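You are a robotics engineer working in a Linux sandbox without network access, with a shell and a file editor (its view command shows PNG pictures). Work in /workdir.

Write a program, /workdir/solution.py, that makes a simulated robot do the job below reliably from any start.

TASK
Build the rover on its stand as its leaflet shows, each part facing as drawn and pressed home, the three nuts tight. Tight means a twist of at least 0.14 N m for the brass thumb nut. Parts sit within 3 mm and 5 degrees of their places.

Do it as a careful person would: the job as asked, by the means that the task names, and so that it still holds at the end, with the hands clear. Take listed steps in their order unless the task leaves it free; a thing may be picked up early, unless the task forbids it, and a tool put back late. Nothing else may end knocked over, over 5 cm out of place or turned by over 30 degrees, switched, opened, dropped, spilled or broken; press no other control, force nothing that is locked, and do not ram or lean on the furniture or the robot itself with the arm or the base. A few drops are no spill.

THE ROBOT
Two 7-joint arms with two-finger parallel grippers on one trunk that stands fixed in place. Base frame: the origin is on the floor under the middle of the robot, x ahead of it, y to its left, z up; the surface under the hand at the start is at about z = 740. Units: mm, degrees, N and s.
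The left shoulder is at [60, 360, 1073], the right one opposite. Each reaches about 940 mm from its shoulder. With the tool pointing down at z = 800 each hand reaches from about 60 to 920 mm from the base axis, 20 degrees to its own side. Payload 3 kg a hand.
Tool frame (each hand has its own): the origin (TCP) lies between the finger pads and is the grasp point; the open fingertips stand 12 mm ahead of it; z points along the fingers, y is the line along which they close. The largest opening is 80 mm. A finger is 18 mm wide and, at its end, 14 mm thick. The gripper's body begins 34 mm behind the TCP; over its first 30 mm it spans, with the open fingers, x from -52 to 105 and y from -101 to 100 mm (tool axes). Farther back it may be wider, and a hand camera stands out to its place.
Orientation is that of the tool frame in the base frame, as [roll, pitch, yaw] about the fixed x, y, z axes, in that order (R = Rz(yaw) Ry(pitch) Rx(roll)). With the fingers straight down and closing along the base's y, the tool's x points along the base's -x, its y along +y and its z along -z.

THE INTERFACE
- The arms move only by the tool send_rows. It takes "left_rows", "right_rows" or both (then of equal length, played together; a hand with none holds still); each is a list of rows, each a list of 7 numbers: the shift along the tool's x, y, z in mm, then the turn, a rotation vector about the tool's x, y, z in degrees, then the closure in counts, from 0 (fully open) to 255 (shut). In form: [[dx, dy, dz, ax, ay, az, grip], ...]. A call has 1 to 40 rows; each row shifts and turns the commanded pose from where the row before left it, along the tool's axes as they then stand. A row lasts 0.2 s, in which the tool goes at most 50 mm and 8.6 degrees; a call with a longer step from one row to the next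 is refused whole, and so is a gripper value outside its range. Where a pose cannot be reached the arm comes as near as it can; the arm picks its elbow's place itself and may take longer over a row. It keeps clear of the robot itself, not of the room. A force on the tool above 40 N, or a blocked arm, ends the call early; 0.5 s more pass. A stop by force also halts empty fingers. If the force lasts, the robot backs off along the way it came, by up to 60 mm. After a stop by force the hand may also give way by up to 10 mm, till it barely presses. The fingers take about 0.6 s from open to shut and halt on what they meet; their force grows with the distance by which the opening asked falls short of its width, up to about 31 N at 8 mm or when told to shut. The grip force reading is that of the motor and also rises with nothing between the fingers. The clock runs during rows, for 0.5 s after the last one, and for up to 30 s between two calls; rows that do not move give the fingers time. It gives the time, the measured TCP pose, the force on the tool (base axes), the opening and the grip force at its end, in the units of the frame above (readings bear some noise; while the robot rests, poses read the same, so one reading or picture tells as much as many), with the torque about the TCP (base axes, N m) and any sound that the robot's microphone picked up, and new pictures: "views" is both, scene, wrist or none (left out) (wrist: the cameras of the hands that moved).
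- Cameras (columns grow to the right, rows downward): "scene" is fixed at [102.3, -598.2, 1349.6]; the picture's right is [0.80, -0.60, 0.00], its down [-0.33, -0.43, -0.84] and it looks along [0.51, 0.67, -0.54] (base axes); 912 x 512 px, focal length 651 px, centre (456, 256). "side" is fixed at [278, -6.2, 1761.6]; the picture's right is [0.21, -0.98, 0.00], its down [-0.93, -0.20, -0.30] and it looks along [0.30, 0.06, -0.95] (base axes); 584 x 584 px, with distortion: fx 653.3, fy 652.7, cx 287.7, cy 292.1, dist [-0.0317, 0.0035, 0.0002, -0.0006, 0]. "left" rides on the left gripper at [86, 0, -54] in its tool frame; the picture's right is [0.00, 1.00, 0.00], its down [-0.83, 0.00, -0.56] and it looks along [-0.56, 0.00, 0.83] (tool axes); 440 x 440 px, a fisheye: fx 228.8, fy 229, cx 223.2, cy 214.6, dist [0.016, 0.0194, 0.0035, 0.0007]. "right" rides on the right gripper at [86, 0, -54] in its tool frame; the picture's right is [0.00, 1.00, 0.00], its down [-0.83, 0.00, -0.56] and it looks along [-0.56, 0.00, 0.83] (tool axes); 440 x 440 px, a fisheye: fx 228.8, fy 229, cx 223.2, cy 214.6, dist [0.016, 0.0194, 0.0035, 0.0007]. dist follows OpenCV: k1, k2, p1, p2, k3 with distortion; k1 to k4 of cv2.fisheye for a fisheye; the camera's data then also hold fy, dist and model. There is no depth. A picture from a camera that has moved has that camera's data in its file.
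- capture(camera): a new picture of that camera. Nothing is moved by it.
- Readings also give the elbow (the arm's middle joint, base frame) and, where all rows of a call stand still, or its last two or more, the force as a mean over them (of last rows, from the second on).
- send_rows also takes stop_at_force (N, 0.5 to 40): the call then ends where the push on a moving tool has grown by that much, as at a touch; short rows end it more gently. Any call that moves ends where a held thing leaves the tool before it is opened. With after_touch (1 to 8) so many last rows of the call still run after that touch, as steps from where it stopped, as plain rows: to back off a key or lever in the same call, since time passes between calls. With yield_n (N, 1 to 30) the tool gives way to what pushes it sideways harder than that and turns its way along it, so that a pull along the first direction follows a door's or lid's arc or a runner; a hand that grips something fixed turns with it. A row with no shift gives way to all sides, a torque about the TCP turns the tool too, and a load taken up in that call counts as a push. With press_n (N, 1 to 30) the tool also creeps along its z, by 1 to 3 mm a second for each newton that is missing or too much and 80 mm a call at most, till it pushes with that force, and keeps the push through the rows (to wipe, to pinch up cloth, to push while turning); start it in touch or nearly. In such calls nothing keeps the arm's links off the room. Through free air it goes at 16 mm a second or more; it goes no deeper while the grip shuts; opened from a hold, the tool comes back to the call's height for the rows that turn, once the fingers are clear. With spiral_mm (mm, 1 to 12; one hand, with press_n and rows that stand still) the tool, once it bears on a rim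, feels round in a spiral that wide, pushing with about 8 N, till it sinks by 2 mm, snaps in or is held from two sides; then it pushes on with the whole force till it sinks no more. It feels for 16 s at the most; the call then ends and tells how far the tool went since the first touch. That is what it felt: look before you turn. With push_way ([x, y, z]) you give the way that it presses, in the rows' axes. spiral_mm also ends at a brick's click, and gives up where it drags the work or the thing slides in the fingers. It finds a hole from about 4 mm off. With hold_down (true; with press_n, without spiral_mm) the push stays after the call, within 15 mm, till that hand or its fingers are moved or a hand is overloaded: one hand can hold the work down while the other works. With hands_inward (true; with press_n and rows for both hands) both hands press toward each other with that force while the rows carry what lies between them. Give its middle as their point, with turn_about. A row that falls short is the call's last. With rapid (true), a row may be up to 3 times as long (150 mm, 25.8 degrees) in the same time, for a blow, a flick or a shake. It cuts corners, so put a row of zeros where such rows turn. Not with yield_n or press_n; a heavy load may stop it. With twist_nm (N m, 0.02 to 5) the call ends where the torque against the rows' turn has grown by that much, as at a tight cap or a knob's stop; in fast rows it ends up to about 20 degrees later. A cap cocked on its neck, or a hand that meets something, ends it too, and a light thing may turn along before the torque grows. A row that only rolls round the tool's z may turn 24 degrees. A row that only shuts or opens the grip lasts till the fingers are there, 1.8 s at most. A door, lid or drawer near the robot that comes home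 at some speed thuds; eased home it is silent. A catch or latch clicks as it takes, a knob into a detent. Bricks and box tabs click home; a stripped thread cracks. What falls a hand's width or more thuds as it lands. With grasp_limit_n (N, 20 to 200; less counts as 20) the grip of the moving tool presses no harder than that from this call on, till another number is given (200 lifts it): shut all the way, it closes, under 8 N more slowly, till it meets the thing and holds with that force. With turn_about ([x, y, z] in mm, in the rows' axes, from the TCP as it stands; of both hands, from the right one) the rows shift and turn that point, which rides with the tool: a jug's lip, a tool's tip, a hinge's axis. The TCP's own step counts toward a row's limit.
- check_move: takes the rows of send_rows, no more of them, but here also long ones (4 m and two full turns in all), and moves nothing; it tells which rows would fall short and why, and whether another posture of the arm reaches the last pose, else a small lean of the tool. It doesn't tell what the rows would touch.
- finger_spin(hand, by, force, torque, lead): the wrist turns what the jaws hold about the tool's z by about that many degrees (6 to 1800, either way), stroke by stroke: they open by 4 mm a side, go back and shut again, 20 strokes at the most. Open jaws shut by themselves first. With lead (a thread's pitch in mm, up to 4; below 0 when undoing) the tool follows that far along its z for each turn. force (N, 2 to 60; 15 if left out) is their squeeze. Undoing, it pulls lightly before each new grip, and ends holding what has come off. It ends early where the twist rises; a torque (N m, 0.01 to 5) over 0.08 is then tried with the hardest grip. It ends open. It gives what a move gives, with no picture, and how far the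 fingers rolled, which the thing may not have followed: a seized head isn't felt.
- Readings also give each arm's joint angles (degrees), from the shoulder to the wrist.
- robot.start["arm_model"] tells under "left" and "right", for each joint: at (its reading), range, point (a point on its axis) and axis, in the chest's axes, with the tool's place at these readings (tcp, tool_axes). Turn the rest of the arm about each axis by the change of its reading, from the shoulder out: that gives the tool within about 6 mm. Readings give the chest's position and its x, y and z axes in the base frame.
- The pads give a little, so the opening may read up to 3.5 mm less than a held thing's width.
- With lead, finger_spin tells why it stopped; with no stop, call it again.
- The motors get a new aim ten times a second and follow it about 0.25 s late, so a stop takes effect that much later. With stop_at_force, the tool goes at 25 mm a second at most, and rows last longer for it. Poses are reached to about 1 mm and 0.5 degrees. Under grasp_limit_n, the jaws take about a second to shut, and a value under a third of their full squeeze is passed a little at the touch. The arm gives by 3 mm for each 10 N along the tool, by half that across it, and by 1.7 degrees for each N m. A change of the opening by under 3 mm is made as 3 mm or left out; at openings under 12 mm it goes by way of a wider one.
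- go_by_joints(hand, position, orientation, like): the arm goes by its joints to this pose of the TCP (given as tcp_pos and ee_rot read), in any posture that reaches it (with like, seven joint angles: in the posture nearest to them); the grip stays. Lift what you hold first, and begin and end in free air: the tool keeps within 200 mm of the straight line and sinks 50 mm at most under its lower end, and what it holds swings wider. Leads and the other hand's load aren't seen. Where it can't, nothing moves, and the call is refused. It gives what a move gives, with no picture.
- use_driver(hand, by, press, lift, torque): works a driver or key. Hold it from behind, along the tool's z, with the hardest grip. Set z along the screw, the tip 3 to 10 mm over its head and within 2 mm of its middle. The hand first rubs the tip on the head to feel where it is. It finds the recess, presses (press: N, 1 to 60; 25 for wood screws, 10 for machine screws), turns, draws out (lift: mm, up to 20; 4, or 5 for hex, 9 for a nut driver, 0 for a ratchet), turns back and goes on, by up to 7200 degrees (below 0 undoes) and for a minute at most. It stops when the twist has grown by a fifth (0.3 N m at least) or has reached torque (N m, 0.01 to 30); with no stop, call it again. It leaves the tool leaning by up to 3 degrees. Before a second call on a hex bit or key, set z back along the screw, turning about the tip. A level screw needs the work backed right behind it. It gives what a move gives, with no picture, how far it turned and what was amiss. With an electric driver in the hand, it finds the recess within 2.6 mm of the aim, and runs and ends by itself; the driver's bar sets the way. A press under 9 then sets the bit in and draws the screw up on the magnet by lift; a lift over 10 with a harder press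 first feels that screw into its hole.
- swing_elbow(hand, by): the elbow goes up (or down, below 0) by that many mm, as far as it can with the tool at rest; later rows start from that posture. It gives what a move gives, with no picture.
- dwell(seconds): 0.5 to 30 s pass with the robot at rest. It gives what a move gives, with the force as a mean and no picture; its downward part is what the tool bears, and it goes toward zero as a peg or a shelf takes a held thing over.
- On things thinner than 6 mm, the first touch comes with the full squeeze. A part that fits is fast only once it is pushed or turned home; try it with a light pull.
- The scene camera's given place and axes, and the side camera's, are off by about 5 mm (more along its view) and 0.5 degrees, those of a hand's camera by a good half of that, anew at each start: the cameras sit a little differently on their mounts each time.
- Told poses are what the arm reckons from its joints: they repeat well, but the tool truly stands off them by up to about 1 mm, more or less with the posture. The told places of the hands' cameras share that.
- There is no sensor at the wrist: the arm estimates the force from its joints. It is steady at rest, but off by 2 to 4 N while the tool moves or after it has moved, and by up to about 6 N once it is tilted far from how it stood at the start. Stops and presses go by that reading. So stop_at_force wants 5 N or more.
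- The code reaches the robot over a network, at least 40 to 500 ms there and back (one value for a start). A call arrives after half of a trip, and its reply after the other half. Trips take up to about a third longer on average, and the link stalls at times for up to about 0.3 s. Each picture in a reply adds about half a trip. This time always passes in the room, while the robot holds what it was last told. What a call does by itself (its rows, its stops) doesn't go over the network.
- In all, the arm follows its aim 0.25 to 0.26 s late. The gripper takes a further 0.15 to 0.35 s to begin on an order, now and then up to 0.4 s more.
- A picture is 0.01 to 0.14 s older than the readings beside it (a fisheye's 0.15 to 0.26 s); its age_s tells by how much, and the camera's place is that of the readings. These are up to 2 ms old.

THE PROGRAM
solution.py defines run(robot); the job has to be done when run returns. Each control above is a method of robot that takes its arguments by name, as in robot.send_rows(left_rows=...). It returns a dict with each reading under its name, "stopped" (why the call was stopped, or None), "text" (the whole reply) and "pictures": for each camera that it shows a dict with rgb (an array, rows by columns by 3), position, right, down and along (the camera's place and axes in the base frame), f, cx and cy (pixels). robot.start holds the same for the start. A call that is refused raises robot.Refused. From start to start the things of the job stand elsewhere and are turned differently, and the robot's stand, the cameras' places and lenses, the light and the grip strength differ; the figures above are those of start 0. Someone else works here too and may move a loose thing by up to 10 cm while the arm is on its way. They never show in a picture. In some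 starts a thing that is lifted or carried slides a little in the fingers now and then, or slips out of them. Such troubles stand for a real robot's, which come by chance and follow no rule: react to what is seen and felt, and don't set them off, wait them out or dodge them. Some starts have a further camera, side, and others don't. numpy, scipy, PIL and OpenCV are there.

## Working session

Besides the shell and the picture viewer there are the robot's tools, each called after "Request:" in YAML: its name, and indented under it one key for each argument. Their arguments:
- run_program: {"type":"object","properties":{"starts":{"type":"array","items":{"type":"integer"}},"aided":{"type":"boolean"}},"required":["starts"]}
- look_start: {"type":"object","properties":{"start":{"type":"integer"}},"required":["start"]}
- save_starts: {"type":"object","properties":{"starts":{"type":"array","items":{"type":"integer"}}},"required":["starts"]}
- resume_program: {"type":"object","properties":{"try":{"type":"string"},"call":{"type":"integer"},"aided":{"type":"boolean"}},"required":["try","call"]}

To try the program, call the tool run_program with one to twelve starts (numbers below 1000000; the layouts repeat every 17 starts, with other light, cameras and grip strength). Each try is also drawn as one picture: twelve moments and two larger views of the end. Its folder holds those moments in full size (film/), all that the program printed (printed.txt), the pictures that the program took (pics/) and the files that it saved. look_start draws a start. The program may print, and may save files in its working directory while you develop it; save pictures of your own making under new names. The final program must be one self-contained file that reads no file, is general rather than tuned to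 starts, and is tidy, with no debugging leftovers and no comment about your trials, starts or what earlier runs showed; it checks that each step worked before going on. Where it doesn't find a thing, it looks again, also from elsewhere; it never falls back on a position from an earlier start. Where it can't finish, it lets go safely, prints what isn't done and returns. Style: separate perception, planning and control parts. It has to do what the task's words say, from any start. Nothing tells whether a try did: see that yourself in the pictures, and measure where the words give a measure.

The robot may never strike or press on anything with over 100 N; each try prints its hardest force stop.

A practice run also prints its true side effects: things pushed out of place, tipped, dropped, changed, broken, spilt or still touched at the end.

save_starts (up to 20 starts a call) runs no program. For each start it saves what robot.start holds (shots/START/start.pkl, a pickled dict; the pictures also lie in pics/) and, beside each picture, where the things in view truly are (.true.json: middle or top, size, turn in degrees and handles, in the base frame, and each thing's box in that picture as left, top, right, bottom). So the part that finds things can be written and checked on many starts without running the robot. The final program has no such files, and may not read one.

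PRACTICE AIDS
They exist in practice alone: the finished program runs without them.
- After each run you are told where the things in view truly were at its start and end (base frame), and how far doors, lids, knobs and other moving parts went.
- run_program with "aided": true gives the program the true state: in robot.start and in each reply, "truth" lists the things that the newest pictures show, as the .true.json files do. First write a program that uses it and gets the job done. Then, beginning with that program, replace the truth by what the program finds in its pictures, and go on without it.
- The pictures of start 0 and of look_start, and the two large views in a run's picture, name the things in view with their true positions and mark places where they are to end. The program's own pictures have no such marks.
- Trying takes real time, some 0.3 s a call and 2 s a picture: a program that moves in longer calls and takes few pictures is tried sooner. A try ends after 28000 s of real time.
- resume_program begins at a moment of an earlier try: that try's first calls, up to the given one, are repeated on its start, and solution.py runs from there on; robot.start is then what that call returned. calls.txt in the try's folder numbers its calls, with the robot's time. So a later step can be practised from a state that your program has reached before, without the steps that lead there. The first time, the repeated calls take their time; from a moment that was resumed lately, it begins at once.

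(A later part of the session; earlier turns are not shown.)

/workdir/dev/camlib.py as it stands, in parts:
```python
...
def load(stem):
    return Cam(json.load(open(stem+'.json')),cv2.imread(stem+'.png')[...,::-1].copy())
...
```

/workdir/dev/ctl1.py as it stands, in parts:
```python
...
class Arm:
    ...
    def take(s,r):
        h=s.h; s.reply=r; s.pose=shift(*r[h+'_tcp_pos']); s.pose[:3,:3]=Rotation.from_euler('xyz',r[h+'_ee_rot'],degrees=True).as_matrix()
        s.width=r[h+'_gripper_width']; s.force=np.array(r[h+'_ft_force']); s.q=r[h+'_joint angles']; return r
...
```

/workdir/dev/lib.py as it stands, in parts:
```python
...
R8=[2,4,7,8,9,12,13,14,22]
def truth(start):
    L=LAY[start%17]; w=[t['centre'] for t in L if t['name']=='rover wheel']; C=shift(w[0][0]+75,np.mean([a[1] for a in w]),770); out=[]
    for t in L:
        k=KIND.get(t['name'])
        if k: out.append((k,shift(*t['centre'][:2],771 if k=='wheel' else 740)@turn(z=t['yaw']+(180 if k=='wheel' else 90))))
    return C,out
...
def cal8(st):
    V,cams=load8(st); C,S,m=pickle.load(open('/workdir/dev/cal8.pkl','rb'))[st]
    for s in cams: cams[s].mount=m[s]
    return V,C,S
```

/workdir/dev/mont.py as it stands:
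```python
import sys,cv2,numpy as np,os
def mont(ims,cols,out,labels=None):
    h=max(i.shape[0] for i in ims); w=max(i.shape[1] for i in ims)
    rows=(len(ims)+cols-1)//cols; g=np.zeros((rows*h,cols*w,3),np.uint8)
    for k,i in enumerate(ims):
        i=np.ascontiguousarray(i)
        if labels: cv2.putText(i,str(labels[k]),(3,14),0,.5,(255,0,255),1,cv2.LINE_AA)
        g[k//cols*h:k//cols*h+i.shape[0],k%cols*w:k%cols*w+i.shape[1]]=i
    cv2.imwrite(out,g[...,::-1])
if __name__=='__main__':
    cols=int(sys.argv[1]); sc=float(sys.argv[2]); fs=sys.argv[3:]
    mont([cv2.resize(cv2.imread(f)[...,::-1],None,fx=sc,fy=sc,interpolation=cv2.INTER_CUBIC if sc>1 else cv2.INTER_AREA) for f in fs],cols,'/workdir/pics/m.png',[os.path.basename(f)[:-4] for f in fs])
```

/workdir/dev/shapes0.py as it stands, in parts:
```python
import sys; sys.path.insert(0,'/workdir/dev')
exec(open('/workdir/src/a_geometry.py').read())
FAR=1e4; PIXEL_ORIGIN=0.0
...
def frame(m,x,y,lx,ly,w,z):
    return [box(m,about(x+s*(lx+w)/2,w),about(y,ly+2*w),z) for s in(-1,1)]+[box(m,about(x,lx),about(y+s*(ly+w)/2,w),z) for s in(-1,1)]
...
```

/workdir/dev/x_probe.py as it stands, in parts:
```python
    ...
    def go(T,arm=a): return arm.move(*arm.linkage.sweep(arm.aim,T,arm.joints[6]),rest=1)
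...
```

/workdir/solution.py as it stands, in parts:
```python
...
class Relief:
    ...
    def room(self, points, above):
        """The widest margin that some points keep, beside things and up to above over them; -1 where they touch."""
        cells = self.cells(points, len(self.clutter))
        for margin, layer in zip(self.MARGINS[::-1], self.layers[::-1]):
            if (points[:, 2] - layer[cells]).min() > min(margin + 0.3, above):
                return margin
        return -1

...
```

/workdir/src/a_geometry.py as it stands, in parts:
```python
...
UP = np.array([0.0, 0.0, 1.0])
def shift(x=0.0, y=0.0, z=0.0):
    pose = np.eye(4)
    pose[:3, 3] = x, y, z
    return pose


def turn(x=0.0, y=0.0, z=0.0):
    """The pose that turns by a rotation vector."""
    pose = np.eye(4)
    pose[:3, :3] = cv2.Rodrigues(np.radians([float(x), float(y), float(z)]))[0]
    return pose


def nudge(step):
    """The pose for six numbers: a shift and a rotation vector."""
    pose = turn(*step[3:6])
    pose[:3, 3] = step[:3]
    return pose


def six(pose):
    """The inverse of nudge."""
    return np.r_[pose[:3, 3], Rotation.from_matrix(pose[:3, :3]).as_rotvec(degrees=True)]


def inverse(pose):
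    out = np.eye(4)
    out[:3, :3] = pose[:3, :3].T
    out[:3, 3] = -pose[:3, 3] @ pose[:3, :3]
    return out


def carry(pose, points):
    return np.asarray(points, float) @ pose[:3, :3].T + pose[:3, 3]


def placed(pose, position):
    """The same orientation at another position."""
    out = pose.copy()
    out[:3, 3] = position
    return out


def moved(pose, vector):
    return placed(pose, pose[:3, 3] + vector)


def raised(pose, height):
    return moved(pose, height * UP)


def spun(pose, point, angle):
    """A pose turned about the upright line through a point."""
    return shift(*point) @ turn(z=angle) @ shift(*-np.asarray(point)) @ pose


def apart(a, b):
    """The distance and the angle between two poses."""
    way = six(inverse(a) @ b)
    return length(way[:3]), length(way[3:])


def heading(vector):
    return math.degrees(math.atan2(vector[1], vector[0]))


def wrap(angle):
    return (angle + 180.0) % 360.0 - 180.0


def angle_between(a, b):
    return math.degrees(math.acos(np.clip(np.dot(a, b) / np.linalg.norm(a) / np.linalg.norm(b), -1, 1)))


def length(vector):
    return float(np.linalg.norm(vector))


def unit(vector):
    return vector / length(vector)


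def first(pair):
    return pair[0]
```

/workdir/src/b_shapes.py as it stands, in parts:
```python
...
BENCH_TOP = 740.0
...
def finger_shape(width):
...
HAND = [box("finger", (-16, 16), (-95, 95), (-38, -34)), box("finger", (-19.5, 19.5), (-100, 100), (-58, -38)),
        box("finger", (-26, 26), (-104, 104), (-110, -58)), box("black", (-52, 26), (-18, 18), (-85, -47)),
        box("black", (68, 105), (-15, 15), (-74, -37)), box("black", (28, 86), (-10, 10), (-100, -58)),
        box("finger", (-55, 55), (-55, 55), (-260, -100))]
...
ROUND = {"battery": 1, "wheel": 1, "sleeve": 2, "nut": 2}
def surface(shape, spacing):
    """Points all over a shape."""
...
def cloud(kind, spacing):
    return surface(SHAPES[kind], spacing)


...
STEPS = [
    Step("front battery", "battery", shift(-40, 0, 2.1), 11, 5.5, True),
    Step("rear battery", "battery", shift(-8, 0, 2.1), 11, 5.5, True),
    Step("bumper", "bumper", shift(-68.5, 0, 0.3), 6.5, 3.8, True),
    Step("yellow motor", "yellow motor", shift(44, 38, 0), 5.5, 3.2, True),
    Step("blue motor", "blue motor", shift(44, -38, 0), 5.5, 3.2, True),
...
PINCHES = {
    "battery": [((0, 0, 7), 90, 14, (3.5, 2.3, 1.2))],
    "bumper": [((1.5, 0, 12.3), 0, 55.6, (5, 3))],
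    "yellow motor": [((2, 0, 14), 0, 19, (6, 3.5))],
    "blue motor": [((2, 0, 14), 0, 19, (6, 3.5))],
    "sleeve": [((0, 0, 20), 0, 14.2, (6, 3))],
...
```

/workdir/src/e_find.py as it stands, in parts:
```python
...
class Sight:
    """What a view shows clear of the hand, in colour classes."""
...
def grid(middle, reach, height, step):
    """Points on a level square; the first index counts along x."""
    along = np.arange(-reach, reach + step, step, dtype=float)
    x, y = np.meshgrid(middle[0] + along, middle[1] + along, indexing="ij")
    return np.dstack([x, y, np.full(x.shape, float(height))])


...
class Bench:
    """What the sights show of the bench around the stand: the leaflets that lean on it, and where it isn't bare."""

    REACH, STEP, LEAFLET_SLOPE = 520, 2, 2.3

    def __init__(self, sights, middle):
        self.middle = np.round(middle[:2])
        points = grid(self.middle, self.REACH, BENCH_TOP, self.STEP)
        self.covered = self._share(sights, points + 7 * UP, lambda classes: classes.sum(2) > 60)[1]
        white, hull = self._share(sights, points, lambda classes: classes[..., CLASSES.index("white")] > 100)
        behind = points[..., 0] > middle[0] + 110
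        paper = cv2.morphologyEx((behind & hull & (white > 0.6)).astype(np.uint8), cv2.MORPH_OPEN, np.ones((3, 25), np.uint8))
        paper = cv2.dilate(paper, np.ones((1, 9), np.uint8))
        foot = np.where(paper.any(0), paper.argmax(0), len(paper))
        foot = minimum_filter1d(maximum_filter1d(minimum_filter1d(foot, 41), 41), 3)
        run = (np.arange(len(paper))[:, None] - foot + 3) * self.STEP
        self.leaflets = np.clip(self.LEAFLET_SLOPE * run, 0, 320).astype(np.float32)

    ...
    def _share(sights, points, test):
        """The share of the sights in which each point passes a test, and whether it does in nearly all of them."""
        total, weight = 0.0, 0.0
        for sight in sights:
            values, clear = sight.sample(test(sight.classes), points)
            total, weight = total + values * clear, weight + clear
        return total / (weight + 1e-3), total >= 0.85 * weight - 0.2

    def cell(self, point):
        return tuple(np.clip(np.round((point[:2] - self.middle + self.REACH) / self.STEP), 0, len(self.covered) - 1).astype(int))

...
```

```bash
cd /workdir; for s in 0 17; do sed -n '/== nut/,$p' runs/008_start$s/printed.txt | cut -c1-150 | awk 'NR<=14 || NR%6==0' | head -34; done; grep -ho "stop=stopped[^|]*" runs/007_start0/printed.txt | sed 's/[0-9.-]\+/N/g' | sort | uniq -c | cut -c1-420
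```

```text
== nut
(372.28886867769796, 10.712929825627633, 14.19092419047439) (696.4223583206019, 60.818469953463115, -85.11751241816933)
  down: t=131.2 off=[-0.6 -0.2  6.1] yaw=-65.2 F=[-0.7 -0.2 -0.1] T=[ 0.14 -0.2  -0.09] w=20.4 stop=stopped in row 4 (right hand): the force on the to
  spiral: t=138.7 off=[-1.1 -0.1  6.1] yaw=-64.8 F=[-1.1  0.2  1.9] T=[ 0.14 -0.43  0.  ] w=20.4 stop=stopped in row 3 (right hand): it sank and bears
  stroke 0: t=143.7 off=[-1.  -0.2  5.7] yaw=70.2 F=[ 3.  -2.1  3.3] T=[ 0.17  0.07 -0.15] w=20.4 stop= []
  pull: t=145.2 off=[-0.8 -0.2  6.6] yaw=70.3 F=[ 0.8 -1.2 -3.3] T=[ 0.05 -0.09 -0.1 ] w=20.4 stop= []
  regrip: t=149.1 off=[-1.4  0.2  3.8] yaw=70.2 F=[-0.1 -1.1  0.6] T=[ 0.17 -0.33  0.08] w=20.7 stop= []
  stroke 1: t=149.9 off=[-1.4  0.2  3.8] yaw=70.2 F=[-0.1 -1.4  0.6] T=[ 0.19 -0.34  0.09] w=20.7 stop= []
  pull: t=151.4 off=[-1.6  0.3  6.5] yaw=70.2 F=[-2.6  0.1 -4.4] T=[ 0.12 -0.72 -0.19] w=20.7 stop= []
  regrip: t=155.3 off=[-1.2 -0.2  4. ] yaw=70.1 F=[ 2.  -0.4 -0.3] T=[ 0.06 -0.29 -0.06] w=20.7 stop= []
  stroke 2: t=156.1 off=[-1.2 -0.2  4. ] yaw=70.1 F=[ 2.  -0.5 -0.5] T=[ 0.05 -0.28 -0.06] w=20.7 stop= []
  regrip: t=159.0 off=[-1.3 -0.1  3.8] yaw=69.7 F=[ 3.2 -0.1 -0.4] T=[ 0.19 -0.06 -0.15] w=20.7 stop= []
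  stroke 3: t=159.7 off=[-1.3 -0.1  3.8] yaw=69.7 F=[ 3.2  0.1 -0.5] T=[ 0.19 -0.06 -0.17] w=20.7 stop= []
  regrip: t=162.6 off=[-1.   0.2  3.7] yaw=69.6 F=[ 5.4  0.2 -1.7] T=[ 0.23  0.06 -0.03] w=20.7 stop= []
  File "<frozen runpy>", line 203, in _run_module_as_main
    ~~~~~~~~~~~~~~~~~~~~~~~~~~~~~~~~~~~~~^^^^^^^^^
== nut
(393.85198722451173, 23.941229909808865, 44.873433076634285) (636.6809693159327, 26.157635639374853, -155.59662842074115)
  down: t=165.7 off=[-0.4 -0.6  6.7] yaw=14.9 F=[ 2.8 -0.5  0.8] T=[-0.07  0.25 -0.02] w=20.5 stop=stopped in row 4 (right hand): the force on the too
  spiral: t=172.0 off=[-1.4 -0.2  6.3] yaw=15.0 F=[2.8 2.1 1.1] T=[-0.28  0.02 -0.16] w=20.5 stop=stopped in row 3 (right hand): it sank and bears aga
  stroke 0: t=175.4 off=[-1.   0.2  6.4] yaw=-26.9 F=[ 1.9 -0.7  1.7] T=[-0.05  0.02 -0.07] w=20.5 stop=stopped in row 6 (right hand): the torque grew
  pull: t=177.5 off=[-1.3  0.4  9.5] yaw=-26.8 F=[-0.6  0.4 -4.5] T=[ 0.05 -0.04 -0.07] w=20.5 stop= []
  regrip: t=184.7 off=[-1.1 -0.2  6.5] yaw=15.1 F=[ 1.7 -0.5  0.8] T=[-0.1   0.23 -0.04] w=20.5 stop= []
  stroke 1: t=187.6 off=[-1.1  1.7  6.4] yaw=-54.7 F=[ 2.  -0.1  0.3] T=[-0.08  0.15 -0.14] w=20.5 stop= []
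  pull: t=189.7 off=[-1.1  1.4  9. ] yaw=-54.6 F=[ 0.1  0.  -3.2] T=[ 0.   -0.06 -0.14] w=20.5 stop= []
  regrip: t=197.0 off=[-1.  -0.2  6.8] yaw=15.1 F=[ 3.  -1.2  0.6] T=[0.05 0.22 0.05] w=20.5 stop= []
  stroke 2: t=199.8 off=[-0.9  1.7  6.3] yaw=-54.9 F=[ 5.1 -0.2  0.8] T=[ 0.07  0.16 -0.16] w=20.5 stop= []
  regrip: t=205.4 off=[-1.5 -0.3  6.6] yaw=15.2 F=[0.8 0.  0.4] T=[-0.16  0.03 -0.05] w=20.5 stop= []
  stroke 3: t=208.2 off=[-1.   1.9  6.4] yaw=-55.0 F=[ 2.4 -1.2  0.5] T=[ 0.11  0.04 -0.09] w=20.5 stop= []
  regrip: t=214.1 off=[-1.8  0.5  6.3] yaw=15.4 F=[ 2.2 -1.5  0.7] T=[-0.08  0.19 -0.05] w=20.5 stop= []
  regrip: t=231.9 off=[-2.2  0.2  7. ] yaw=15.3 F=[ 2.9 -1.3  1.2] T=[ 0.08  0.21 -0.08] w=20.5 stop= []
  regrip: t=258.2 off=[-1.8 -0.1  5.5] yaw=15.0 F=[ 1.5 -0.6  0.8] T=[ 0.   -0.01 -0.01] w=20.3 stop= []
  regrip: t=283.4 off=[-2.2  0.5  5.1] yaw=14.8 F=[ 1.3 -0.9 -0.1] T=[-0.13  0.12 -0.1 ] w=20.5 stop= []
  regrip: t=311.3 off=[-2.5  0.4  4.8] yaw=15.0 F=[ 1.8 -0.4  2.6] T=[-0.13  0.17  0.  ] w=20.5 stop= []
  regrip: t=339.6 off=[-2.9  0.4  5.2] yaw=14.7 F=[ 1.3 -2.8  1.1] T=[ 0.1   0.11 -0.05] w=20.3 stop= []
  regrip: t=367.9 off=[-3.7  0.3  4.8] yaw=14.7 F=[ 3.2 -2.   1.9] T=[ 0.14  0.37 -0.06] w=20.3 stop= []
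  regrip: t=395.5 off=[-4.3  0.4  5.1] yaw=14.6 F=[ 2.8 -2.9  1. ] T=[ 0.06  0.13 -0.01] w=20.3 stop= []
  regrip: t=423.7 off=[-5.   0.1  5.1] yaw=14.9 F=[ 2.9 -3.3 -1.3] T=[ 0.1  -0.01 -0.05] w=19.8 stop= []
  step 7: t=440.9 off=[-2.8 -0.6 -1.9] yaw=8.0 F=[0.2 2.3 0.9] T=[-0.06  0.05 -0.04] w=20.5 stop= []
  step 13: t=449.8 off=[-2.8 -0.3 -1.9] yaw=2.1 F=[0.6 1.5 0.8] T=[ 0.02  0.23 -0.05] w=20.5 stop= []
  step 25: t=458.7 off=[-3.   0.2 -1.9] yaw=-10.0 F=[1.8 1.7 0.6] T=[0.11 0.25 0.04] w=20.5 stop= []
  open: t=469.8 off=[-2.1  1.7 -1.7] yaw=-45.1 F=[ 0.9 -0.7 -0.8] T=[-0.07 -0.03 -0.07] w=30.7 stop= []
      4 stop=stopped in row N (left hand): it sank and bears again, or is held from two sides; the commanded pose is now the measured one 
      8 stop=stopped in row N (left hand): the force on the tool changed by as much as was asked; the commanded pose now lies on the row's line, as far along as the tool got 
      1 stop=stopped in row N (left hand): the force on the tool passed its limit at N N (the readings are from after the stop); the commanded pose is now the measured one 
      4 stop=stopped in row N (right hand): it sank and bears again, or is held from two sides; the commanded pose is now the measured one 
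      8 stop=stopped in row N (right hand): the force on the tool changed by as much as was asked; the commanded pose now lies on the row's line, as far along as the tool got 
```

```bash
cd /workdir; python3 - <<'E'
p='src/a_geometry.py'; s=open(p).read()
old=s[s.index('def angle_between'):s.index('def first')]
new='''def length(vector):
    return float(np.linalg.norm(vector))


def dot(a, b):
    """The scalar product along the last axis, which is kept."""
    return (a * b).sum(-1, keepdims=True)


def unit(vectors):
    return vectors / np.sqrt(dot(vectors, vectors) + 1e-18)


def across(vectors, axis):
    """What is left of vectors without their share along a unit axis."""
    return vectors - dot(vectors, axis) * axis


def angle_between(a, b):
    return np.degrees(np.arccos(np.clip(dot(unit(a), unit(b))[..., 0], -1, 1)))


'''
open(p,'w').write(s.replace(old,new))
E
cat > src/f_plan.py <<'E'
# ----------------------------------------------------------------------------
# Planning: what an arm can reach, where there is room, how to hold a part
# ----------------------------------------------------------------------------


def tool_pose(position, yaw, tilt=0.0):
    """Fingers down, the camera on the side that yaw names; a tilt above 0 points the fingers toward that side."""
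    return shift(*position) @ turn(z=yaw) @ turn(x=180) @ turn(y=tilt)


def yaw_and_lean(pose):
    """A tool's orientation as a yaw with the fingers down, followed by a lean about a level axis."""
    lean = unit(np.cross(-UP, pose[:3, 2])) * angle_between(-UP, pose[:3, 2])
    return heading((turn(*-lean) @ pose)[:3, 0]), lean


class Linkage:
    """The posture of an arm with its elbow up."""

    UPPER, FORE, CRANK, WRIST, FLANGE = 326.6, 392.8, 12.1, 88.0, 207.0

    def __init__(self, start, side):
        chest = np.array(start["chest axes"]).T
        self.sense = 1 if side == "right" else -1
        self.shoulder = np.array(start["chest position"]) + chest @ start["arm_model"][side]["point"][0]

    def posture(self, poses):
        """The wrist's distance from the shoulder, its bend, its twist about the forearm, and the last joint's angle."""
        axis = poses[..., :3, 2]
        flange = poses[..., :3, 3] - self.FLANGE * axis - self.shoulder
        forearm = unit(across(flange, UP)) - 0.3 * UP
        for _ in range(3):
            outward = unit(across(forearm, axis))
            span = flange - self.WRIST * outward
            stretch, along = np.sqrt(dot(span, span)), unit(span)
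            cosine = (self.FORE ** 2 + stretch ** 2 - self.UPPER ** 2) / (2 * self.FORE * stretch)
            dip, below = np.arccos(np.minimum(cosine, 1)) + math.radians(self.CRANK), unit(across(-UP, along))
            forearm = along * np.cos(dip) + below * np.sin(dip)
        twist = angle_between(across(axis, forearm), below * np.cos(dip) - along * np.sin(dip))
        roll = self.sense * np.degrees(np.arctan2(dot(poses[..., :3, 1], outward), -dot(poses[..., :3, 0], outward)))
        return stretch[..., 0], angle_between(forearm, axis), twist, wrap(roll[..., 0] + 50) - 50

    def strain(self, poses):
        """Near 0 for an easy pose, more toward the limits, infinite beyond them."""
        stretch, bend, twist, roll = self.posture(poses)
        within = (330 < stretch) & (stretch < 708) & (bend > 12) & (twist < 70) & (-198 < roll) & (roll < 95)
        over = (stretch - 686) / 14, (28 - bend) / 12, (twist - 40) / 25, (abs(roll + 50) - 120) / 25
        return np.where(within, sum(np.maximum(value, 0) ** 2 for value in over) + abs(roll + 20) / 600, math.inf)

    def sweep(self, start, goal, roll):
        """Poses from start to goal that turn the wrist, which stands at roll, the way round that it can go."""
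        (yaw, lean), (goal_yaw, goal_lean) = yaw_and_lean(start), yaw_and_lean(goal)
        swing = wrap(heading(goal[:3, 3] - self.shoulder) - heading(start[:3, 3] - self.shoulder))
        expected = swing - self.sense * (self.posture(goal)[3] - roll)
        change = expected + wrap(goal_yaw - yaw - expected)
        count = math.ceil(max(apart(start, goal)[0] / 44, math.hypot(change, length(goal_lean - lean)) / 8.0, 1))
        poses = []
        for share in np.linspace(0, 1, count + 1)[1:]:
            pose = turn(*(lean + share * (goal_lean - lean))) @ tool_pose((0, 0, 0), yaw + share * change)
            poses.append(placed(pose, start[:3, 3] + share * (goal[:3, 3] - start[:3, 3])))
        return poses

    def vantages(self, point, yaw, tilt, ahead):
        """Poses that have a point some way ahead of the fingers, leaning no more than the reach asks, the best first."""
        outward = unit(across(point - self.shoulder, UP))
        upright = tool_pose((0, 0, 0), heading(outward) + yaw, tilt) @ shift(-20, 0, -ahead)
        leans = np.arange(-12, 43, 6)
        poses = np.array([shift(*point) @ turn(*np.cross(outward, UP) * lean) @ upright for lean in leans])
        costs = self.strain(poses) + abs(leans) / 20
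        return [poses[n] for n in np.argsort(costs) if costs[n] < math.inf]


HAND_POINTS = np.vstack([surface(HAND[:-1], 7), surface(HAND[-1:], 18)])


@functools.lru_cache(maxsize=128)
def finger_points(width):
    return surface(finger_shape(width), 3)


class Relief:
    """The height of everything on the bench, as it is and widened by some margins."""

    MARGINS = 0, 1.5, 4, 10

    def __init__(self, bench, scene):
        self.bench, self.size = bench, len(bench.leaflets) * bench.STEP
        heights = BENCH_TOP + cv2.resize(bench.leaflets, (self.size, self.size), interpolation=cv2.INTER_NEAREST)
        for kind, pose in scene:
            points = carry(pose, cloud(kind, 0.7))
            np.maximum.at(heights, self.cells(points), points[:, 2].astype(np.float32))
        discs = [cv2.getStructuringElement(cv2.MORPH_ELLIPSE, (2 * int(margin) + 1,) * 2) for margin in self.MARGINS]
        self.layers = [cv2.dilate(heights, disc) for disc in discs]
        self.clutter = BENCH_TOP + cv2.resize(bench.clutter, (self.size, self.size), interpolation=cv2.INTER_NEAREST)

    def cells(self, points):
        return tuple(np.clip(points[:, :2] - self.bench.middle + self.bench.REACH + 0.5, 0, self.size - 1).astype(int).T)

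    def room(self, points, above):
        """The widest margin that some points keep, beside things and up to above over them; -1 where they touch."""
        cells = self.cells(points)
        for margin, layer in zip(self.MARGINS[::-1], self.layers[::-1]):
            if (points[:, 2] - layer[cells]).min() > min(margin + 0.3, above):
                return margin
        return -1

    def in_clutter(self, points):
        return bool((points[:, 2] < self.clutter[self.cells(points)]).any())

    def hand_cost(self, tool):
        points = carry(tool, HAND_POINTS)
        return {10: 0, 4: 1.0, 1.5: 4.0}.get(self.room(points, 10), math.inf) + self.in_clutter(points)

    def finger_cost(self, tool, width):
        points = carry(tool, finger_points(round(2 * width) / 2))
        return {10: 0, 4: 0.1, 1.5: 0.8, 0: 2.5}.get(self.room(points, 1.2), math.inf) + self.in_clutter(points)

    def has_room_for(self, kind, pose):
        points = carry(pose, cloud(kind, 4))
        return self.room(points + 11 * UP, 10) == 10 and not self.in_clutter(points + UP)

    def free_spots(self):
        """Bare places in front of the stand, the roomiest first."""
        taken = np.maximum(self.layers[0], self.clutter) > BENCH_TOP + 0.5
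        space = cv2.distanceTransform((~taken).astype(np.uint8), cv2.DIST_L2, 3)
        spots = grid(self.bench.middle, 240, BENCH_TOP, 10).reshape(-1, 3)
        handy = np.r_[self.bench.middle - (170, 0), BENCH_TOP]
        merit = np.minimum(space[self.cells(spots)], 70) - 0.06 * np.linalg.norm(spots - handy, axis=1)
        chosen = []
        for spot in spots[np.argsort(-merit)][:500]:
            if all(length(spot - other) > 55 for other in chosen):
                chosen.append(spot)
        return chosen[:8]


class Grasp:
    """A pose of the tool in a part's frame.  A skew one meets the part aslant: it is good for carrying only."""

    def __init__(self, pose, width, cost, tilt, skew):
        self.pose, self.width, self.cost, self.tilt, self.skew = pose, width, cost, tilt, skew


@functools.lru_cache(maxsize=None)
def grasps(kind, skews=(0,)):
    """The ways to hold a part without touching it elsewhere, the plainest first."""
    found = []
    flips, skews = ((0,), (0,)) if ROUND.get(kind) == 2 else ((0, 180), skews)
    tilts = 0, 6, -6, 12, -12, 18, -18, 24, -24, 30, 38, 46
    for rank, (middle, yaw, width, bites) in enumerate(PINCHES[kind]):
        for flip, skew, tilt, (depth, bite) in itertools.product(flips, skews, tilts, enumerate(bites)):
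            pose = tool_pose(middle, yaw + flip + skew, tilt) @ shift(z=bite - 12)
            x, y, z = carry(inverse(pose), cloud(kind, 1.5)).T
            met = y[(abs(x) < 10) & (abs(y) < width / 2 + 22) & (z < 12.8)]
            fits = np.ptp(met) < width + 14 if skew else abs(met).max() < width / 2 + 0.8
            if fits and not ((abs(x) < 30) & (z < -31)).any():
                cost = 0.8 * rank + 0.5 * depth + 0.6 * (tilt / 20) ** 2 + abs(tilt) / 100 + bool(skew) + abs(skew) / 15
                pose, span = (pose @ shift(y=(met.min() + met.max()) / 2), np.ptp(met)) if skew else (pose, width)
                found.append(Grasp(pose, span, cost, tilt, skew))
    return sorted(found, key=price)


def lookalikes(kind, pose):
    """The poses in which a part looks the same."""
    if kind not in ROUND:
        return pose[None]
    step = 15 if abs(pose[2, ROUND[kind]]) > 0.7 else 6
    return np.array([pose @ turn(*np.eye(3)[ROUND[kind]] * angle) for angle in range(0, 360, step)])


class Hold:
    """One end of a transfer: the part's pose, the tool's pose and how far the fingers open there."""

    def __init__(self, cost, part=None, tool=None, opening=None):
        self.cost, self.part, self.tool, self.opening = cost, part, tool, opening


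class Transfer:
    def __init__(self, cost, side=None, grasp=None, pick=None, place=None):
        self.cost, self.side, self.grasp, self.pick, self.place = cost, side, grasp, pick, place


class Stroke:
    """A way to turn a nut: the tool's pose about the nut's axis goes clockwise from the angle start by arc."""

    def __init__(self, cost, side=None, grasp=None, start=None, arc=None):
        self.cost, self.side, self.grasp, self.start, self.arc = cost, side, grasp, start, arc


def price(option):
    return option.cost


class Planner:
    """Plans among the things of a relief.  Gaps and offsets come with what speaks against them."""

    LOOK_HEIGHT = 60
    PICK_GAPS = (16, 0), (10, 0.4), (6, 1.2)
    RELEASE_GAPS = (10, 0), (6, 0.1), (2.5, 0.3)
    OFFSETS = (0, 0), (9, 1.5), (-9, 1.5), (17, 2.2), (-17, 2.2), (24, 3), (-24, 3)
    SKEWS = 0, 15, -15, 30, -30, 45, -45

    def __init__(self, linkages, relief, shunned=()):
        self.linkages, self.relief, self.shunned = linkages, relief, shunned

    def hold(self, side, grasp, parts, gaps, ways=(), offsets=OFFSETS[:1], limit=math.inf):
        """The best of some poses of a part for a grasp.  ways gives the further poses that the tool has to take.

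        With an offset the hand stands to one side, and the closing fingers draw the part to their middle."""
        options = []
        for offset, dislike in offsets:
            tools = np.array([way @ parts @ grasp.pose @ shift(y=offset) for way in (np.eye(4), *ways)])
            slant, down = abs(tools[0, :, 2, 1]), -tools[0, :, 2, 2]
            strain = self.linkages[side].strain(np.concatenate([tools, shift(z=self.LOOK_HEIGHT) @ tools[-1:]])).max(0)
            costs = np.where((down > 0.55) & (slant < (0.1 if offset else 0.6)), dislike + strain + 4 * slant ** 2, math.inf)
            options += [(costs[n], parts[n], tools[:, n], grasp.width + 2 * abs(offset)) for n in np.flatnonzero(costs < limit)]
        best = Hold(math.inf)
        for cost, part, tools, span in sorted(options, key=first):
            if cost >= limit:
                break
            cost += max(self.relief.hand_cost(tool) for tool in tools)
            cost += sum(3 for pose in self.shunned if max(apart(pose, tools[0])) < 14)
            for gap, dislike in gaps:
                if cost + dislike < limit and span + gap < 80:
                    total = cost + dislike + max(self.relief.finger_cost(tool, span + gap) for tool in tools)
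                    if total < limit:
                        best, limit = Hold(total, part, tools[0], span + gap), total
        return best

    def pick(self, side, kind, grasp, starts, limit):
        offsets = self.OFFSETS[:1 if kind == "wheel" else None]
        return self.hold(side, grasp, starts, self.PICK_GAPS, (), offsets, limit)

    def transfer(self, kind, start, goal, ways=(), limit=math.inf):
        """The best way to take a part straight from its start to its goal."""
        best = Transfer(math.inf)
        starts, goals = lookalikes(kind, start), lookalikes(kind, goal)
        for grasp, side in itertools.product(grasps(kind), self.linkages):
            if grasp.cost < limit:
                place = self.hold(side, grasp, goals, self.RELEASE_GAPS, ways, limit=limit - grasp.cost)
                if place.cost < math.inf:
                    pick = self.pick(side, kind, grasp, starts, limit - grasp.cost - place.cost)
                    if pick.cost < math.inf:
                        best = Transfer(grasp.cost + place.cost + pick.cost, side, grasp, pick, place)
                        limit = best.cost - 0.2
        return best

    def stops(self, kind):
        """Poses in which a part can be set down on the bench, spot by spot."""
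        yaws = (0,) if ROUND.get(kind) == 2 else range(0, 360, 45)
        for spot in self.relief.free_spots():
            poses = [shift(*spot) @ turn(z=yaw) for yaw in yaws]
            yield [pose for pose in poses if self.relief.has_room_for(kind, pose)]

    def relay(self, kind, start, goal, ways, limit):
        """The first of two transfers that take a part to its goal by way of a free spot.  Its cost is that of both."""
        best, picks, starts = Transfer(math.inf), [], lookalikes(kind, start)
        for grasp, side in itertools.product(grasps(kind, self.SKEWS), self.linkages):
            enough = min([limit] + [cost + 3 for cost, *_ in picks])
            if grasp.cost < enough:
                pick = self.pick(side, kind, grasp, starts, enough - grasp.cost)
                picks += [(grasp.cost + pick.cost, side, grasp, pick)] if pick.cost < math.inf else []
        picks = sorted(picks, key=first)[:12]
        for stops in self.stops(kind) if picks else ():
            for stop in stops:
                second = self.transfer(kind, stop, goal, ways, limit - picks[0][0]).cost
                for cost, side, grasp, pick in picks:
                    if cost + second < limit:
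                        parts = lookalikes(kind, stop)
                        place = self.hold(side, grasp, parts, self.PICK_GAPS, limit=limit - cost - second)
                        if place.cost < math.inf:
                            best = Transfer(cost + second + place.cost, side, grasp, pick, place)
                            limit = best.cost - 0.2
            if best.cost < picks[0][0] + 4:
                break
        return best

    def stroke(self, centre):
        """The best way to turn the nut that sits at a centre."""
        best, angles = Stroke(math.inf), np.arange(0, 360, 10)
        spins = np.array([shift(*centre) @ turn(z=angle) for angle in angles])
        for grasp, (side, linkage) in itertools.product(grasps("nut"), self.linkages.items()):
            tools = spins @ grasp.pose
            strains = linkage.strain(tools)
            if grasp.cost + 300 / min(270, 10 * (strains < 3).sum() + 1) < best.cost:
                costs = [strain + self.relief.hand_cost(tool) + self.relief.finger_cost(tool, grasp.width + 6)
                         if strain < 3 else math.inf for strain, tool in zip(strains, tools)]
                for start in range(len(angles)):
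                    worst = np.maximum.accumulate(np.take(costs, start - np.arange(28), mode="wrap"))
                    totals = grasp.cost + worst[1:] + 300 / angles[1:28]
                    if totals.min() < best.cost:
                        best = Stroke(totals.min(), side, grasp, angles[start], angles[1 + totals.argmin()])
        return best

    def route(self, side, start, goal, roll, points):
        """Poses that lead from start to goal and keep some points of the tool clear of everything."""
        best, linkage = (math.inf, None), self.linkages[side]
        level = max(start[2, 3], goal[2, 3])
        for back, rise in [(0, None)] + list(itertools.product((0, 80, 170), (0, 20, 45, 80, 130, 190))):
            corners = [start, goal]
            if rise is not None:
                corners = [raised(pose, level + rise - pose[2, 3]) for pose in corners]
                corners[1:1] = [moved(pose, (-back, 0, 0)) for pose in corners if back]
            middle = len(corners) // 2
            poses = corners[:middle] + linkage.sweep(corners[middle - 1], corners[middle], roll) + corners[middle + 1:]
            faults = (linkage.strain(np.array(poses[1:])) == math.inf).sum()
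            fine = (a @ nudge(six(inverse(a) @ b) * share) for a, b in zip(poses, poses[1:])
                    for share in np.linspace(0, 1, 3 + int(apart(a, b)[0] / 12))[1:])
            for pose in itertools.chain(poses[:1], fine):
                if faults >= best[0]:
                    break
                faults += 100 * (self.relief.room(carry(pose, points) - 5 * UP, 10) < 10)
            best = min(best, (faults, poses + [goal]), key=first)
            if not faults:
                break
        return best[1]
E
python3 - <<'E'
p='/workdir/src/e_find.py'; s=open(p).read()
old='''        self.covered = self._share(sights, points + 7 * UP, lambda classes: classes.sum(2) > 60)[1]
'''
new='''        low, high = (self._share(sights, points + height * UP, lambda classes: classes.sum(2) > 60)[1] for height in (7, 30))
        self.clutter = (low * np.where(high, 75, 25)).astype(np.float32)
'''
s=s.replace(old,new).replace('len(self.covered)','len(self.clutter)')
s=s.replace('''    """What the sights show of the bench around the stand: the leaflets that lean on it, and where it isn't bare."""''','''    """What the sights show of the bench around the stand: how high its leaflets are, and its clutter may be."""''')
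s+='''
    def account_for(self, kind, pose):
        """A thing that is known is no clutter."""
        outline = cv2.convexHull(np.array([self.cell(point)[::-1] for point in carry(pose, cloud(kind, 12))], np.int32))
        cv2.fillConvexPoly(self.clutter, outline, 0)
        cv2.polylines(self.clutter, [outline], True, 0, 32 // self.STEP)
'''
open(p,'w').write(s)
E
cat > dev/t_plan.py <<'E'
exec(open('/workdir/dev/lib.py').read())
start=pickle.load(open('/workdir/shots/2/start.pkl','rb')); LK={s:Linkage(start,s) for s in('left','right')}
def ways_of(step,C):
    seat=C@step.seat
    if step.kind=='nut': return [spun(np.eye(4),seat[:3,3],a) for a in(-25,-50)]
    if step.kind=='wheel': return [shift(*-C[:3,:3]@step.way*20)]
    return []
class FB:
    REACH,STEP=520,2
    def __init__(s,C):
        s.middle=np.round(C[:2,3]); g=grid(s.middle,520,740,2)-C[:3,3]; s.leaflets=np.clip(2.3*(g[...,0]-150),0,320).astype(np.float32)*((abs(g[...,1])<200)|(g[...,1]>290)); s.clutter=(25*((g[...,0]<-252)|(g[...,1]>350))).astype(np.float32)
def world(st):
    C,T=truth(st); B=FB(C); T.append(('bumper',shift(C[0,3]-225,C[1,3]-300,740)@turn(z=st*50)))
    fixed=[('chassis',C),('stand',C)]+[('cradle',p) for k,p in T if k=='wheel']
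    if st in R8:
        V,C,S=cal8(st); B=Bench([Sight(v) for v in V if not v.label.startswith('close') and v.label!='cal3'],C[:3,3])
        for k,p in fixed+T: B.account_for(k,p)
    return C,T,B,fixed
for st in [int(a) for a in sys.argv[1:]]:
    C,T,B,fixed=world(st); print('start',st,C[:2,3])
    for step in STEPS:
        t=time.time(); seat=C@step.seat; best=None
        for i,(k,p) in enumerate(T):
            if k==step.kind:
                P=Planner(LK,Relief(B,fixed+T[:i]+T[i+1:])); tr=P.transfer(k,p,seat,ways_of(step,C),best[0].cost if best else math.inf)
                if best is None or tr.cost<best[0].cost: best=tr,i,P
        tr,i,P=best; k,p=T.pop(i); msg=''
        if tr.cost>3 and k!='wheel':
            leg=P.relay(k,p,seat,ways_of(step,C),tr.cost-2)
            if leg.cost<math.inf: msg=f'RELAY {leg.cost:.1f} pick {leg.pick.cost:.1f} tilt {leg.grasp.tilt} skew {leg.grasp.skew} open {leg.pick.opening-leg.grasp.width:.0f}'
        if k=='nut':
            s=P.stroke(seat[:3,3])
            if s.cost>1.6: msg+=f' stroke {s.cost:.1f} {s.side} tilt {s.grasp.tilt} {s.start} arc {s.arc}'
        fixed.append((k,seat))
        if tr.cost==math.inf: print('  ',step.name,'INF',p[:2,3].round(),msg,f'[{time.time()-t:.1f}s]')
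        elif tr.cost>3.5 or msg or time.time()-t>3: print('  ',step.name,f'{tr.cost:.1f} {tr.side} g={tr.grasp.cost:.1f} tilt={tr.grasp.tilt} pick={tr.pick.cost:.1f} place={tr.place.cost:.1f} open={tr.pick.opening-tr.grasp.width:.0f}',np.round(LK[tr.side].posture(tr.place.tool)),msg,f'[{time.time()-t:.1f}s]')
E
(python3 dev/t_plan.py 0 1 2 3 4 5 6 7 8 > /tmp/a.txt 2>&1 &  python3 dev/t_plan.py 9 10 11 12 13 14 15 16 > /tmp/b.txt 2>&1; wait); cat /tmp/a.txt /tmp/b.txt | cut -c1-170
```

```text
start 0 [681.  30.]
   radio module 8.0 right g=0.0 tilt=0 pick=7.8 place=0.2 open=44 [655.  51.   0. -61.] RELAY 3.7 pick 1.0 tilt 0 skew -15 open 16 [2.8s]
start 1 [681. -20.]
   radio module 3.3 left g=2.1 tilt=30 pick=0.0 place=1.1 open=16 [644.  40.  43.  88.] RELAY 0.6 pick 0.0 tilt 6 skew 0 open 16 [0.6s]
start 2 [780.09 -19.41]
   rear battery 4.0 right g=0.3 tilt=-12 pick=2.4 place=1.3 open=16 [690.  52.  14. -75.]  [0.7s]
   yellow motor 6.2 right g=1.6 tilt=24 pick=1.2 place=3.4 open=16 [ 706.   38.   18. -140.]  [2.1s]
   blue motor 6.9 right g=0.8 tilt=12 pick=4.4 place=1.7 open=50 [ 702.   48.    6. -154.] RELAY 2.5 pick 0.2 tilt 0 skew 0 open 16 [0.6s]
   deck 6.3 left g=1.5 tilt=18 pick=4.7 place=0.2 open=58 [ 687.   40.   13. -143.]  [0.8s]
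   rear nut 4.2 right g=2.1 tilt=-24 pick=0.2 place=1.8 open=16 [693.  35.  16. -33.]  stroke 8.9 right tilt -24 240 arc 70 [0.6s]
   driver module INF [ 870. -122.]  [6.6s]
   radio module INF [ 704. -132.] RELAY 5.7 pick 1.5 tilt 12 skew 0 open 10 [3.0s]
   left wheel 3.6 left g=2.0 tilt=-18 pick=0.1 place=1.5 open=16 [693.  32.  20. -87.]  [0.5s]
   right wheel 4.3 right g=2.4 tilt=-24 pick=0.1 place=1.7 open=16 [694.  41.  31. -97.]  [0.4s]
start 3 [731. -70.]
   rear nut 0.8 right g=0.1 tilt=-6 pick=0.1 place=0.6 open=16 [691.  57.   7. -73.]  stroke 2.4 right tilt 0 10 arc 240 [0.3s]
   driver module 3.3 right g=0.3 tilt=12 pick=1.1 place=1.8 open=16 [704.  69.  11. -58.] RELAY 1.2 pick 0.2 tilt -12 skew 0 open 16 [0.5s]
start 4 [ 679.54 -119.63]
   yellow motor 4.9 right g=0.1 tilt=-6 pick=4.3 place=0.5 open=50 [620.  37.   4.  26.]  [0.5s]
   rear nut 0.3 right g=0.0 tilt=0 pick=0.2 place=0.1 open=16 [633.  48.   0. -10.]  stroke 1.6 right tilt 0 10 arc 240 [0.4s]
start 5 [731. -70.]
   rear nut 0.8 right g=0.0 tilt=0 pick=0.0 place=0.8 open=16 [698.  61.   0. -23.]  stroke 2.4 right tilt 0 10 arc 240 [0.4s]
   sensor INF [848.  23.] RELAY 7.2 pick 4.5 tilt 30 skew 0 open 34 [1.6s]
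   driver module 5.1 right g=0.0 tilt=0 pick=5.0 place=0.2 open=16 [684.  57.   0. -65.]  [0.8s]
start 6 [681. -70.]
   right nut 3.7 right g=1.6 tilt=-24 pick=1.8 place=0.3 open=16 [ 604.   59.   25. -133.]  [0.6s]
   driver module 5.4 right g=0.3 tilt=12 pick=5.0 place=0.2 open=16 [660.  59.  12. -54.] RELAY 0.5 pick 0.1 tilt 6 skew 0 open 16 [0.8s]
start 7 [729.56 -69.58]
   rear battery 8.1 right g=1.0 tilt=0 pick=5.9 place=1.2 open=6 [639.  46.   0. -66.]  [3.9s]
   yellow motor 3.5 left g=1.2 tilt=18 pick=2.1 place=0.3 open=16 [ 682.   37.   15. -140.]  [0.3s]
   rear nut 0.7 right g=0.0 tilt=0 pick=0.0 place=0.7 open=16 [697.  61.   0.  -8.]  stroke 2.2 right tilt 0 10 arc 240 [0.3s]
   driver module INF [ 860. -157.] RELAY 6.7 pick 2.8 tilt -18 skew 15 open 34 [2.4s]
   radio module INF [ 906. -328.] RELAY 8.7 pick 2.8 tilt 30 skew 0 open 16 [2.3s]
start 8 [679.64  30.61]
   sensor INF [ 872. -250.] RELAY 5.8 pick 3.8 tilt -12 skew 0 open 50 [2.3s]
   driver module 5.5 left g=1.2 tilt=18 pick=4.2 place=0.2 open=16 [658.  63.  18. -52.] RELAY 2.8 pick 2.0 tilt 6 skew 0 open 16 [2.8s]
start 9 [781.04  30.27]
   rear battery 3.9 left g=0.5 tilt=0 pick=2.1 place=1.2 open=16 [683.  48.   3. -63.]  [0.6s]
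   yellow motor 8.7 left g=0.8 tilt=12 pick=6.6 place=1.2 open=58 [ 699.   47.    6. -155.] RELAY 6.4 pick 1.2 tilt -12 skew 15 open 16 [1.3s]
   blue motor 5.8 left g=1.6 tilt=24 pick=1.6 place=2.6 open=10 [ 702.   36.   18. -141.]  [1.6s]
   deck INF [825. 315.] RELAY 2.8 pick 0.4 tilt 0 skew 0 open 16 [0.9s]
   rear nut 4.4 left g=2.1 tilt=-24 pick=1.2 place=1.2 open=16 [690.  34.  17.  36.]  stroke 8.4 left tilt -24 190 arc 70 [1.6s]
   right nut 2.7 left g=0.3 tilt=-12 pick=2.1 place=0.2 open=16 [664.  40.   6. -21.]  stroke 1.8 right tilt 0 20 arc 250 [0.5s]
   sensor 3.6 left g=0.1 tilt=6 pick=3.3 place=0.2 open=50 [690.  63.   6. -60.]  [0.6s]
   driver module INF [879. 193.] RELAY 7.4 pick 1.8 tilt 24 skew 0 open 16 [6.3s]
   radio module INF [644. -78.] RELAY 10.5 pick 1.0 tilt 6 skew 0 open 16 [5.8s]
   right wheel 6.1 right g=2.9 tilt=30 pick=0.3 place=2.8 open=16 [687.  26.  50.  69.]  [0.3s]
start 10 [731. -20.]
   yellow motor 4.5 right g=0.8 tilt=12 pick=3.2 place=0.5 open=50 [ 691.   45.    8. -146.]  [0.3s]
   rear nut 1.4 right g=0.3 tilt=-12 pick=0.1 place=1.0 open=16 [685.  47.  10. -42.]  stroke 4.1 right tilt -18 270 arc 120 [0.4s]
   driver module INF [647.  88.] RELAY 1.9 pick 1.0 tilt 0 skew 0 open 16 [1.2s]
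start 11 [681. -70.]
start 12 [779.63 -69.27]
   rear battery 9.1 left g=1.7 tilt=-18 pick=2.2 place=5.2 open=16 [702.  45.  18. -73.] RELAY 2.9 pick 1.6 tilt 0 skew 0 open 16 [2.4s]
   yellow motor 7.1 right g=1.2 tilt=18 pick=5.1 place=0.9 open=16 [ 697.   40.   11. -148.] RELAY 4.2 pick 2.0 tilt 0 skew 0 open 16 [0.9s]
   rear nut 2.8 right g=1.7 tilt=18 pick=0.0 place=1.2 open=16 [ 685.   37.    5. -193.]  stroke 6.4 right tilt -18 240 arc 80 [1.1s]
   right nut 2.6 right g=1.1 tilt=-24 pick=1.2 place=0.3 open=16 [ 677.   65.   26. -118.]  stroke 1.6 right tilt 0 10 arc 240 [0.4s]
   sensor INF [ 851. -180.] RELAY 8.5 pick 1.8 tilt 18 skew -45 open 16 [3.1s]
   driver module INF [ 766. -276.] RELAY 5.3 pick 0.2 tilt -6 skew 0 open 16 [5.8s]
   left wheel 4.5 left g=2.0 tilt=-18 pick=0.1 place=2.4 open=16 [698.  25.  16. -82.]  [0.5s]
   right wheel 3.6 right g=2.4 tilt=-24 pick=0.2 place=1.1 open=16 [698.  50.  30. -97.]  [0.4s]
start 13 [680.89  30.25]
   right sleeve 5.3 left g=0.6 tilt=-6 pick=4.5 place=0.2 open=34 [599.  34.   3.  20.]  [0.7s]
   driver module INF [801. -77.] RELAY 8.0 pick 1.3 tilt -6 skew -15 open 16 [2.5s]
   radio module INF [ 828. -254.] RELAY 4.2 pick 0.9 tilt 0 skew 0 open 16 [2.3s]
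start 14 [680.8 -70. ]
   driver module INF [684.  53.] RELAY 4.6 pick 0.0 tilt 6 skew -30 open 16 [2.8s]
start 15 [681. -70.]
   radio module 5.8 right g=1.3 tilt=0 pick=2.0 place=2.6 open=16 [615.  45.   0.  21.] RELAY 2.8 pick 1.1 tilt -6 skew 0 open 16 [1.2s]
start 16 [681.  30.]
   sensor INF [ 857. -186.] RELAY 13.6 pick 10.0 tilt -18 skew -15 open 58 [2.0s]
```

```bash
cd /workdir; cat > dev/t_seat.py <<'E'
exec(open('/workdir/dev/t_plan.py').read().split('for st in [int')[0])
ims=[]
for st in (2,9,12,13):
  C,T,B,fixed=world(st); R=Relief(B,fixed+T)
  im=np.dstack([np.clip((R.clutter-740)*3,0,255),np.clip((R.layers[0]-740)*6,0,255),np.clip((R.layers[0]-740)*1,0,255)]).astype(np.uint8)
  for s in R.free_spots(): cv2.circle(im,tuple(int(c[0]) for c in R.cells(s[None])[::-1]),6,(255,255,255),-1)
  ims.append(cv2.resize(im[200:820][::-1,::-1],None,fx=.6,fy=.6,interpolation=cv2.INTER_AREA))
  for step in STEPS:
    if step.kind in('driver','radio','sensor','deck','yellow motor','blue motor'):
        P=Planner(LK,Relief(B,fixed)); o=[]
        for g in grasps(step.kind):
            for side in LK:
                h=P.hold(side,g,(C@step.seat)[None],P.RELEASE_GAPS)
                if h.cost<99: o.append((round(float(g.cost+h.cost),1),side[0],g.tilt,round(yaw_and_lean(h.tool)[0]),int(LK[side].posture(h.tool)[0])))
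        print(st,step.name,sorted(o)[:4])
    fixed.append((step.kind,C@step.seat))
mont(ims,2,'/workdir/pics/m.png')
E
python3 dev/t_seat.py
```

```text
2 yellow motor [(2.9, 'l', 18, 0, 702), (3.0, 'l', 24, 0, 689), (3.8, 'l', -18, 180, 702), (5.0, 'l', 18, 0, 703)]
2 blue motor [(1.5, 'r', 18, 0, 686), (2.4, 'r', -18, 180, 686), (2.5, 'r', 12, 0, 702), (2.9, 'r', 24, 0, 674)]
2 deck [(1.2, 'r', -12, 180, 684), (1.4, 'r', 12, 0, 684), (1.6, 'l', -18, 180, 686), (1.6, 'r', -18, 180, 668)]
2 sensor [(0.2, 'r', 0, -90, 683), (0.3, 'r', -6, -90, 674), (0.5, 'l', -12, 90, 682), (0.5, 'l', -6, 90, 691)]
2 driver module [(5.0, 'l', 38, -90, 702), (5.1, 'l', 30, -90, 705), (7.1, 'l', 30, -90, 706), (8.3, 'l', 46, -90, 700)]
2 radio module [(2.1, 'r', -24, -90, 698), (2.3, 'r', -18, -90, 702), (2.5, 'r', -24, -90, 697), (2.7, 'r', -18, -90, 702)]
9 yellow motor [(1.5, 'l', 18, 0, 683), (2.1, 'l', 12, 0, 699), (2.3, 'l', -18, -180, 683), (2.9, 'l', -12, -180, 699)]
9 blue motor [(3.3, 'r', 24, 0, 695), (4.2, 'l', 24, 0, 702), (8.4, 'r', 24, 0, 696), (8.9, 'r', 30, 0, 685)]
9 deck [(1.2, 'l', -12, -180, 680), (1.4, 'l', 12, 0, 680), (1.6, 'l', -18, -180, 664), (1.7, 'l', -12, -180, 680)]
9 sensor [(0.2, 'l', 0, 90, 679), (0.3, 'l', -6, 90, 670), (0.3, 'l', 6, 90, 689), (0.5, 'l', -12, 90, 663)]
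9 driver module [(1.8, 'l', -24, 90, 696), (1.9, 'l', -18, 90, 700), (2.3, 'l', -24, 90, 695), (2.3, 'l', -18, 90, 699)]
9 radio module [(5.8, 'r', 38, 90, 705), (8.9, 'r', 46, 90, 704)]
12 yellow motor [(2.1, 'r', 18, 0, 696), (2.9, 'r', 24, 0, 683), (3.0, 'r', -18, -180, 696), (4.1, 'r', 18, 0, 697)]
12 blue motor [(1.2, 'r', 12, 0, 684), (1.5, 'r', 18, 0, 668), (2.0, 'r', -12, -180, 684), (2.3, 'r', -18, -180, 668)]
12 deck [(1.0, 'r', -6, -180, 681), (1.0, 'r', -6, -90, 693), (1.1, 'r', 6, 0, 681), (1.2, 'r', -12, -180, 663)]
12 sensor [(0.2, 'r', 0, -90, 662), (0.3, 'r', -6, -90, 654), (0.3, 'r', 6, -90, 671), (0.5, 'r', -12, -90, 648)]
12 driver module [(2.7, 'r', -24, -90, 702), (3.1, 'r', -24, -90, 702), (3.2, 'r', -18, -90, 707), (3.6, 'r', -18, -90, 706)]
12 radio module [(0.8, 'r', -12, -90, 692), (0.9, 'r', -18, -90, 688), (1.1, 'r', -6, -90, 698), (1.2, 'r', -12, -90, 692)]
13 yellow motor [(1.0, 'l', -6, -180, 625), (1.1, 'l', -6, -180, 625), (1.1, 'l', 6, 0, 625), (1.1, 'r', 12, 0, 675)]
13 blue motor [(1.0, 'l', -6, -180, 660), (1.0, 'r', -6, -180, 652), (1.1, 'l', -6, -180, 659), (1.1, 'l', 6, 0, 660)]
13 deck [(0.6, 'l', 0, 90, 627), (0.6, 'r', 0, -90, 657), (0.7, 'l', -6, 90, 618), (0.7, 'l', 6, 90, 638)]
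13 sensor [(0.2, 'l', 0, 90, 590), (0.2, 'r', 0, -90, 622), (0.3, 'l', -6, 90, 581), (0.3, 'l', 6, 90, 602)]
13 driver module [(0.2, 'l', 0, 90, 627), (0.2, 'r', 0, -90, 688), (0.3, 'l', -6, 90, 619), (0.3, 'l', 6, 90, 637)]
13 radio module [(0.2, 'l', 0, 90, 657), (0.2, 'r', 0, -90, 654), (0.3, 'l', -6, 90, 647), (0.3, 'l', 6, 90, 668)]
```

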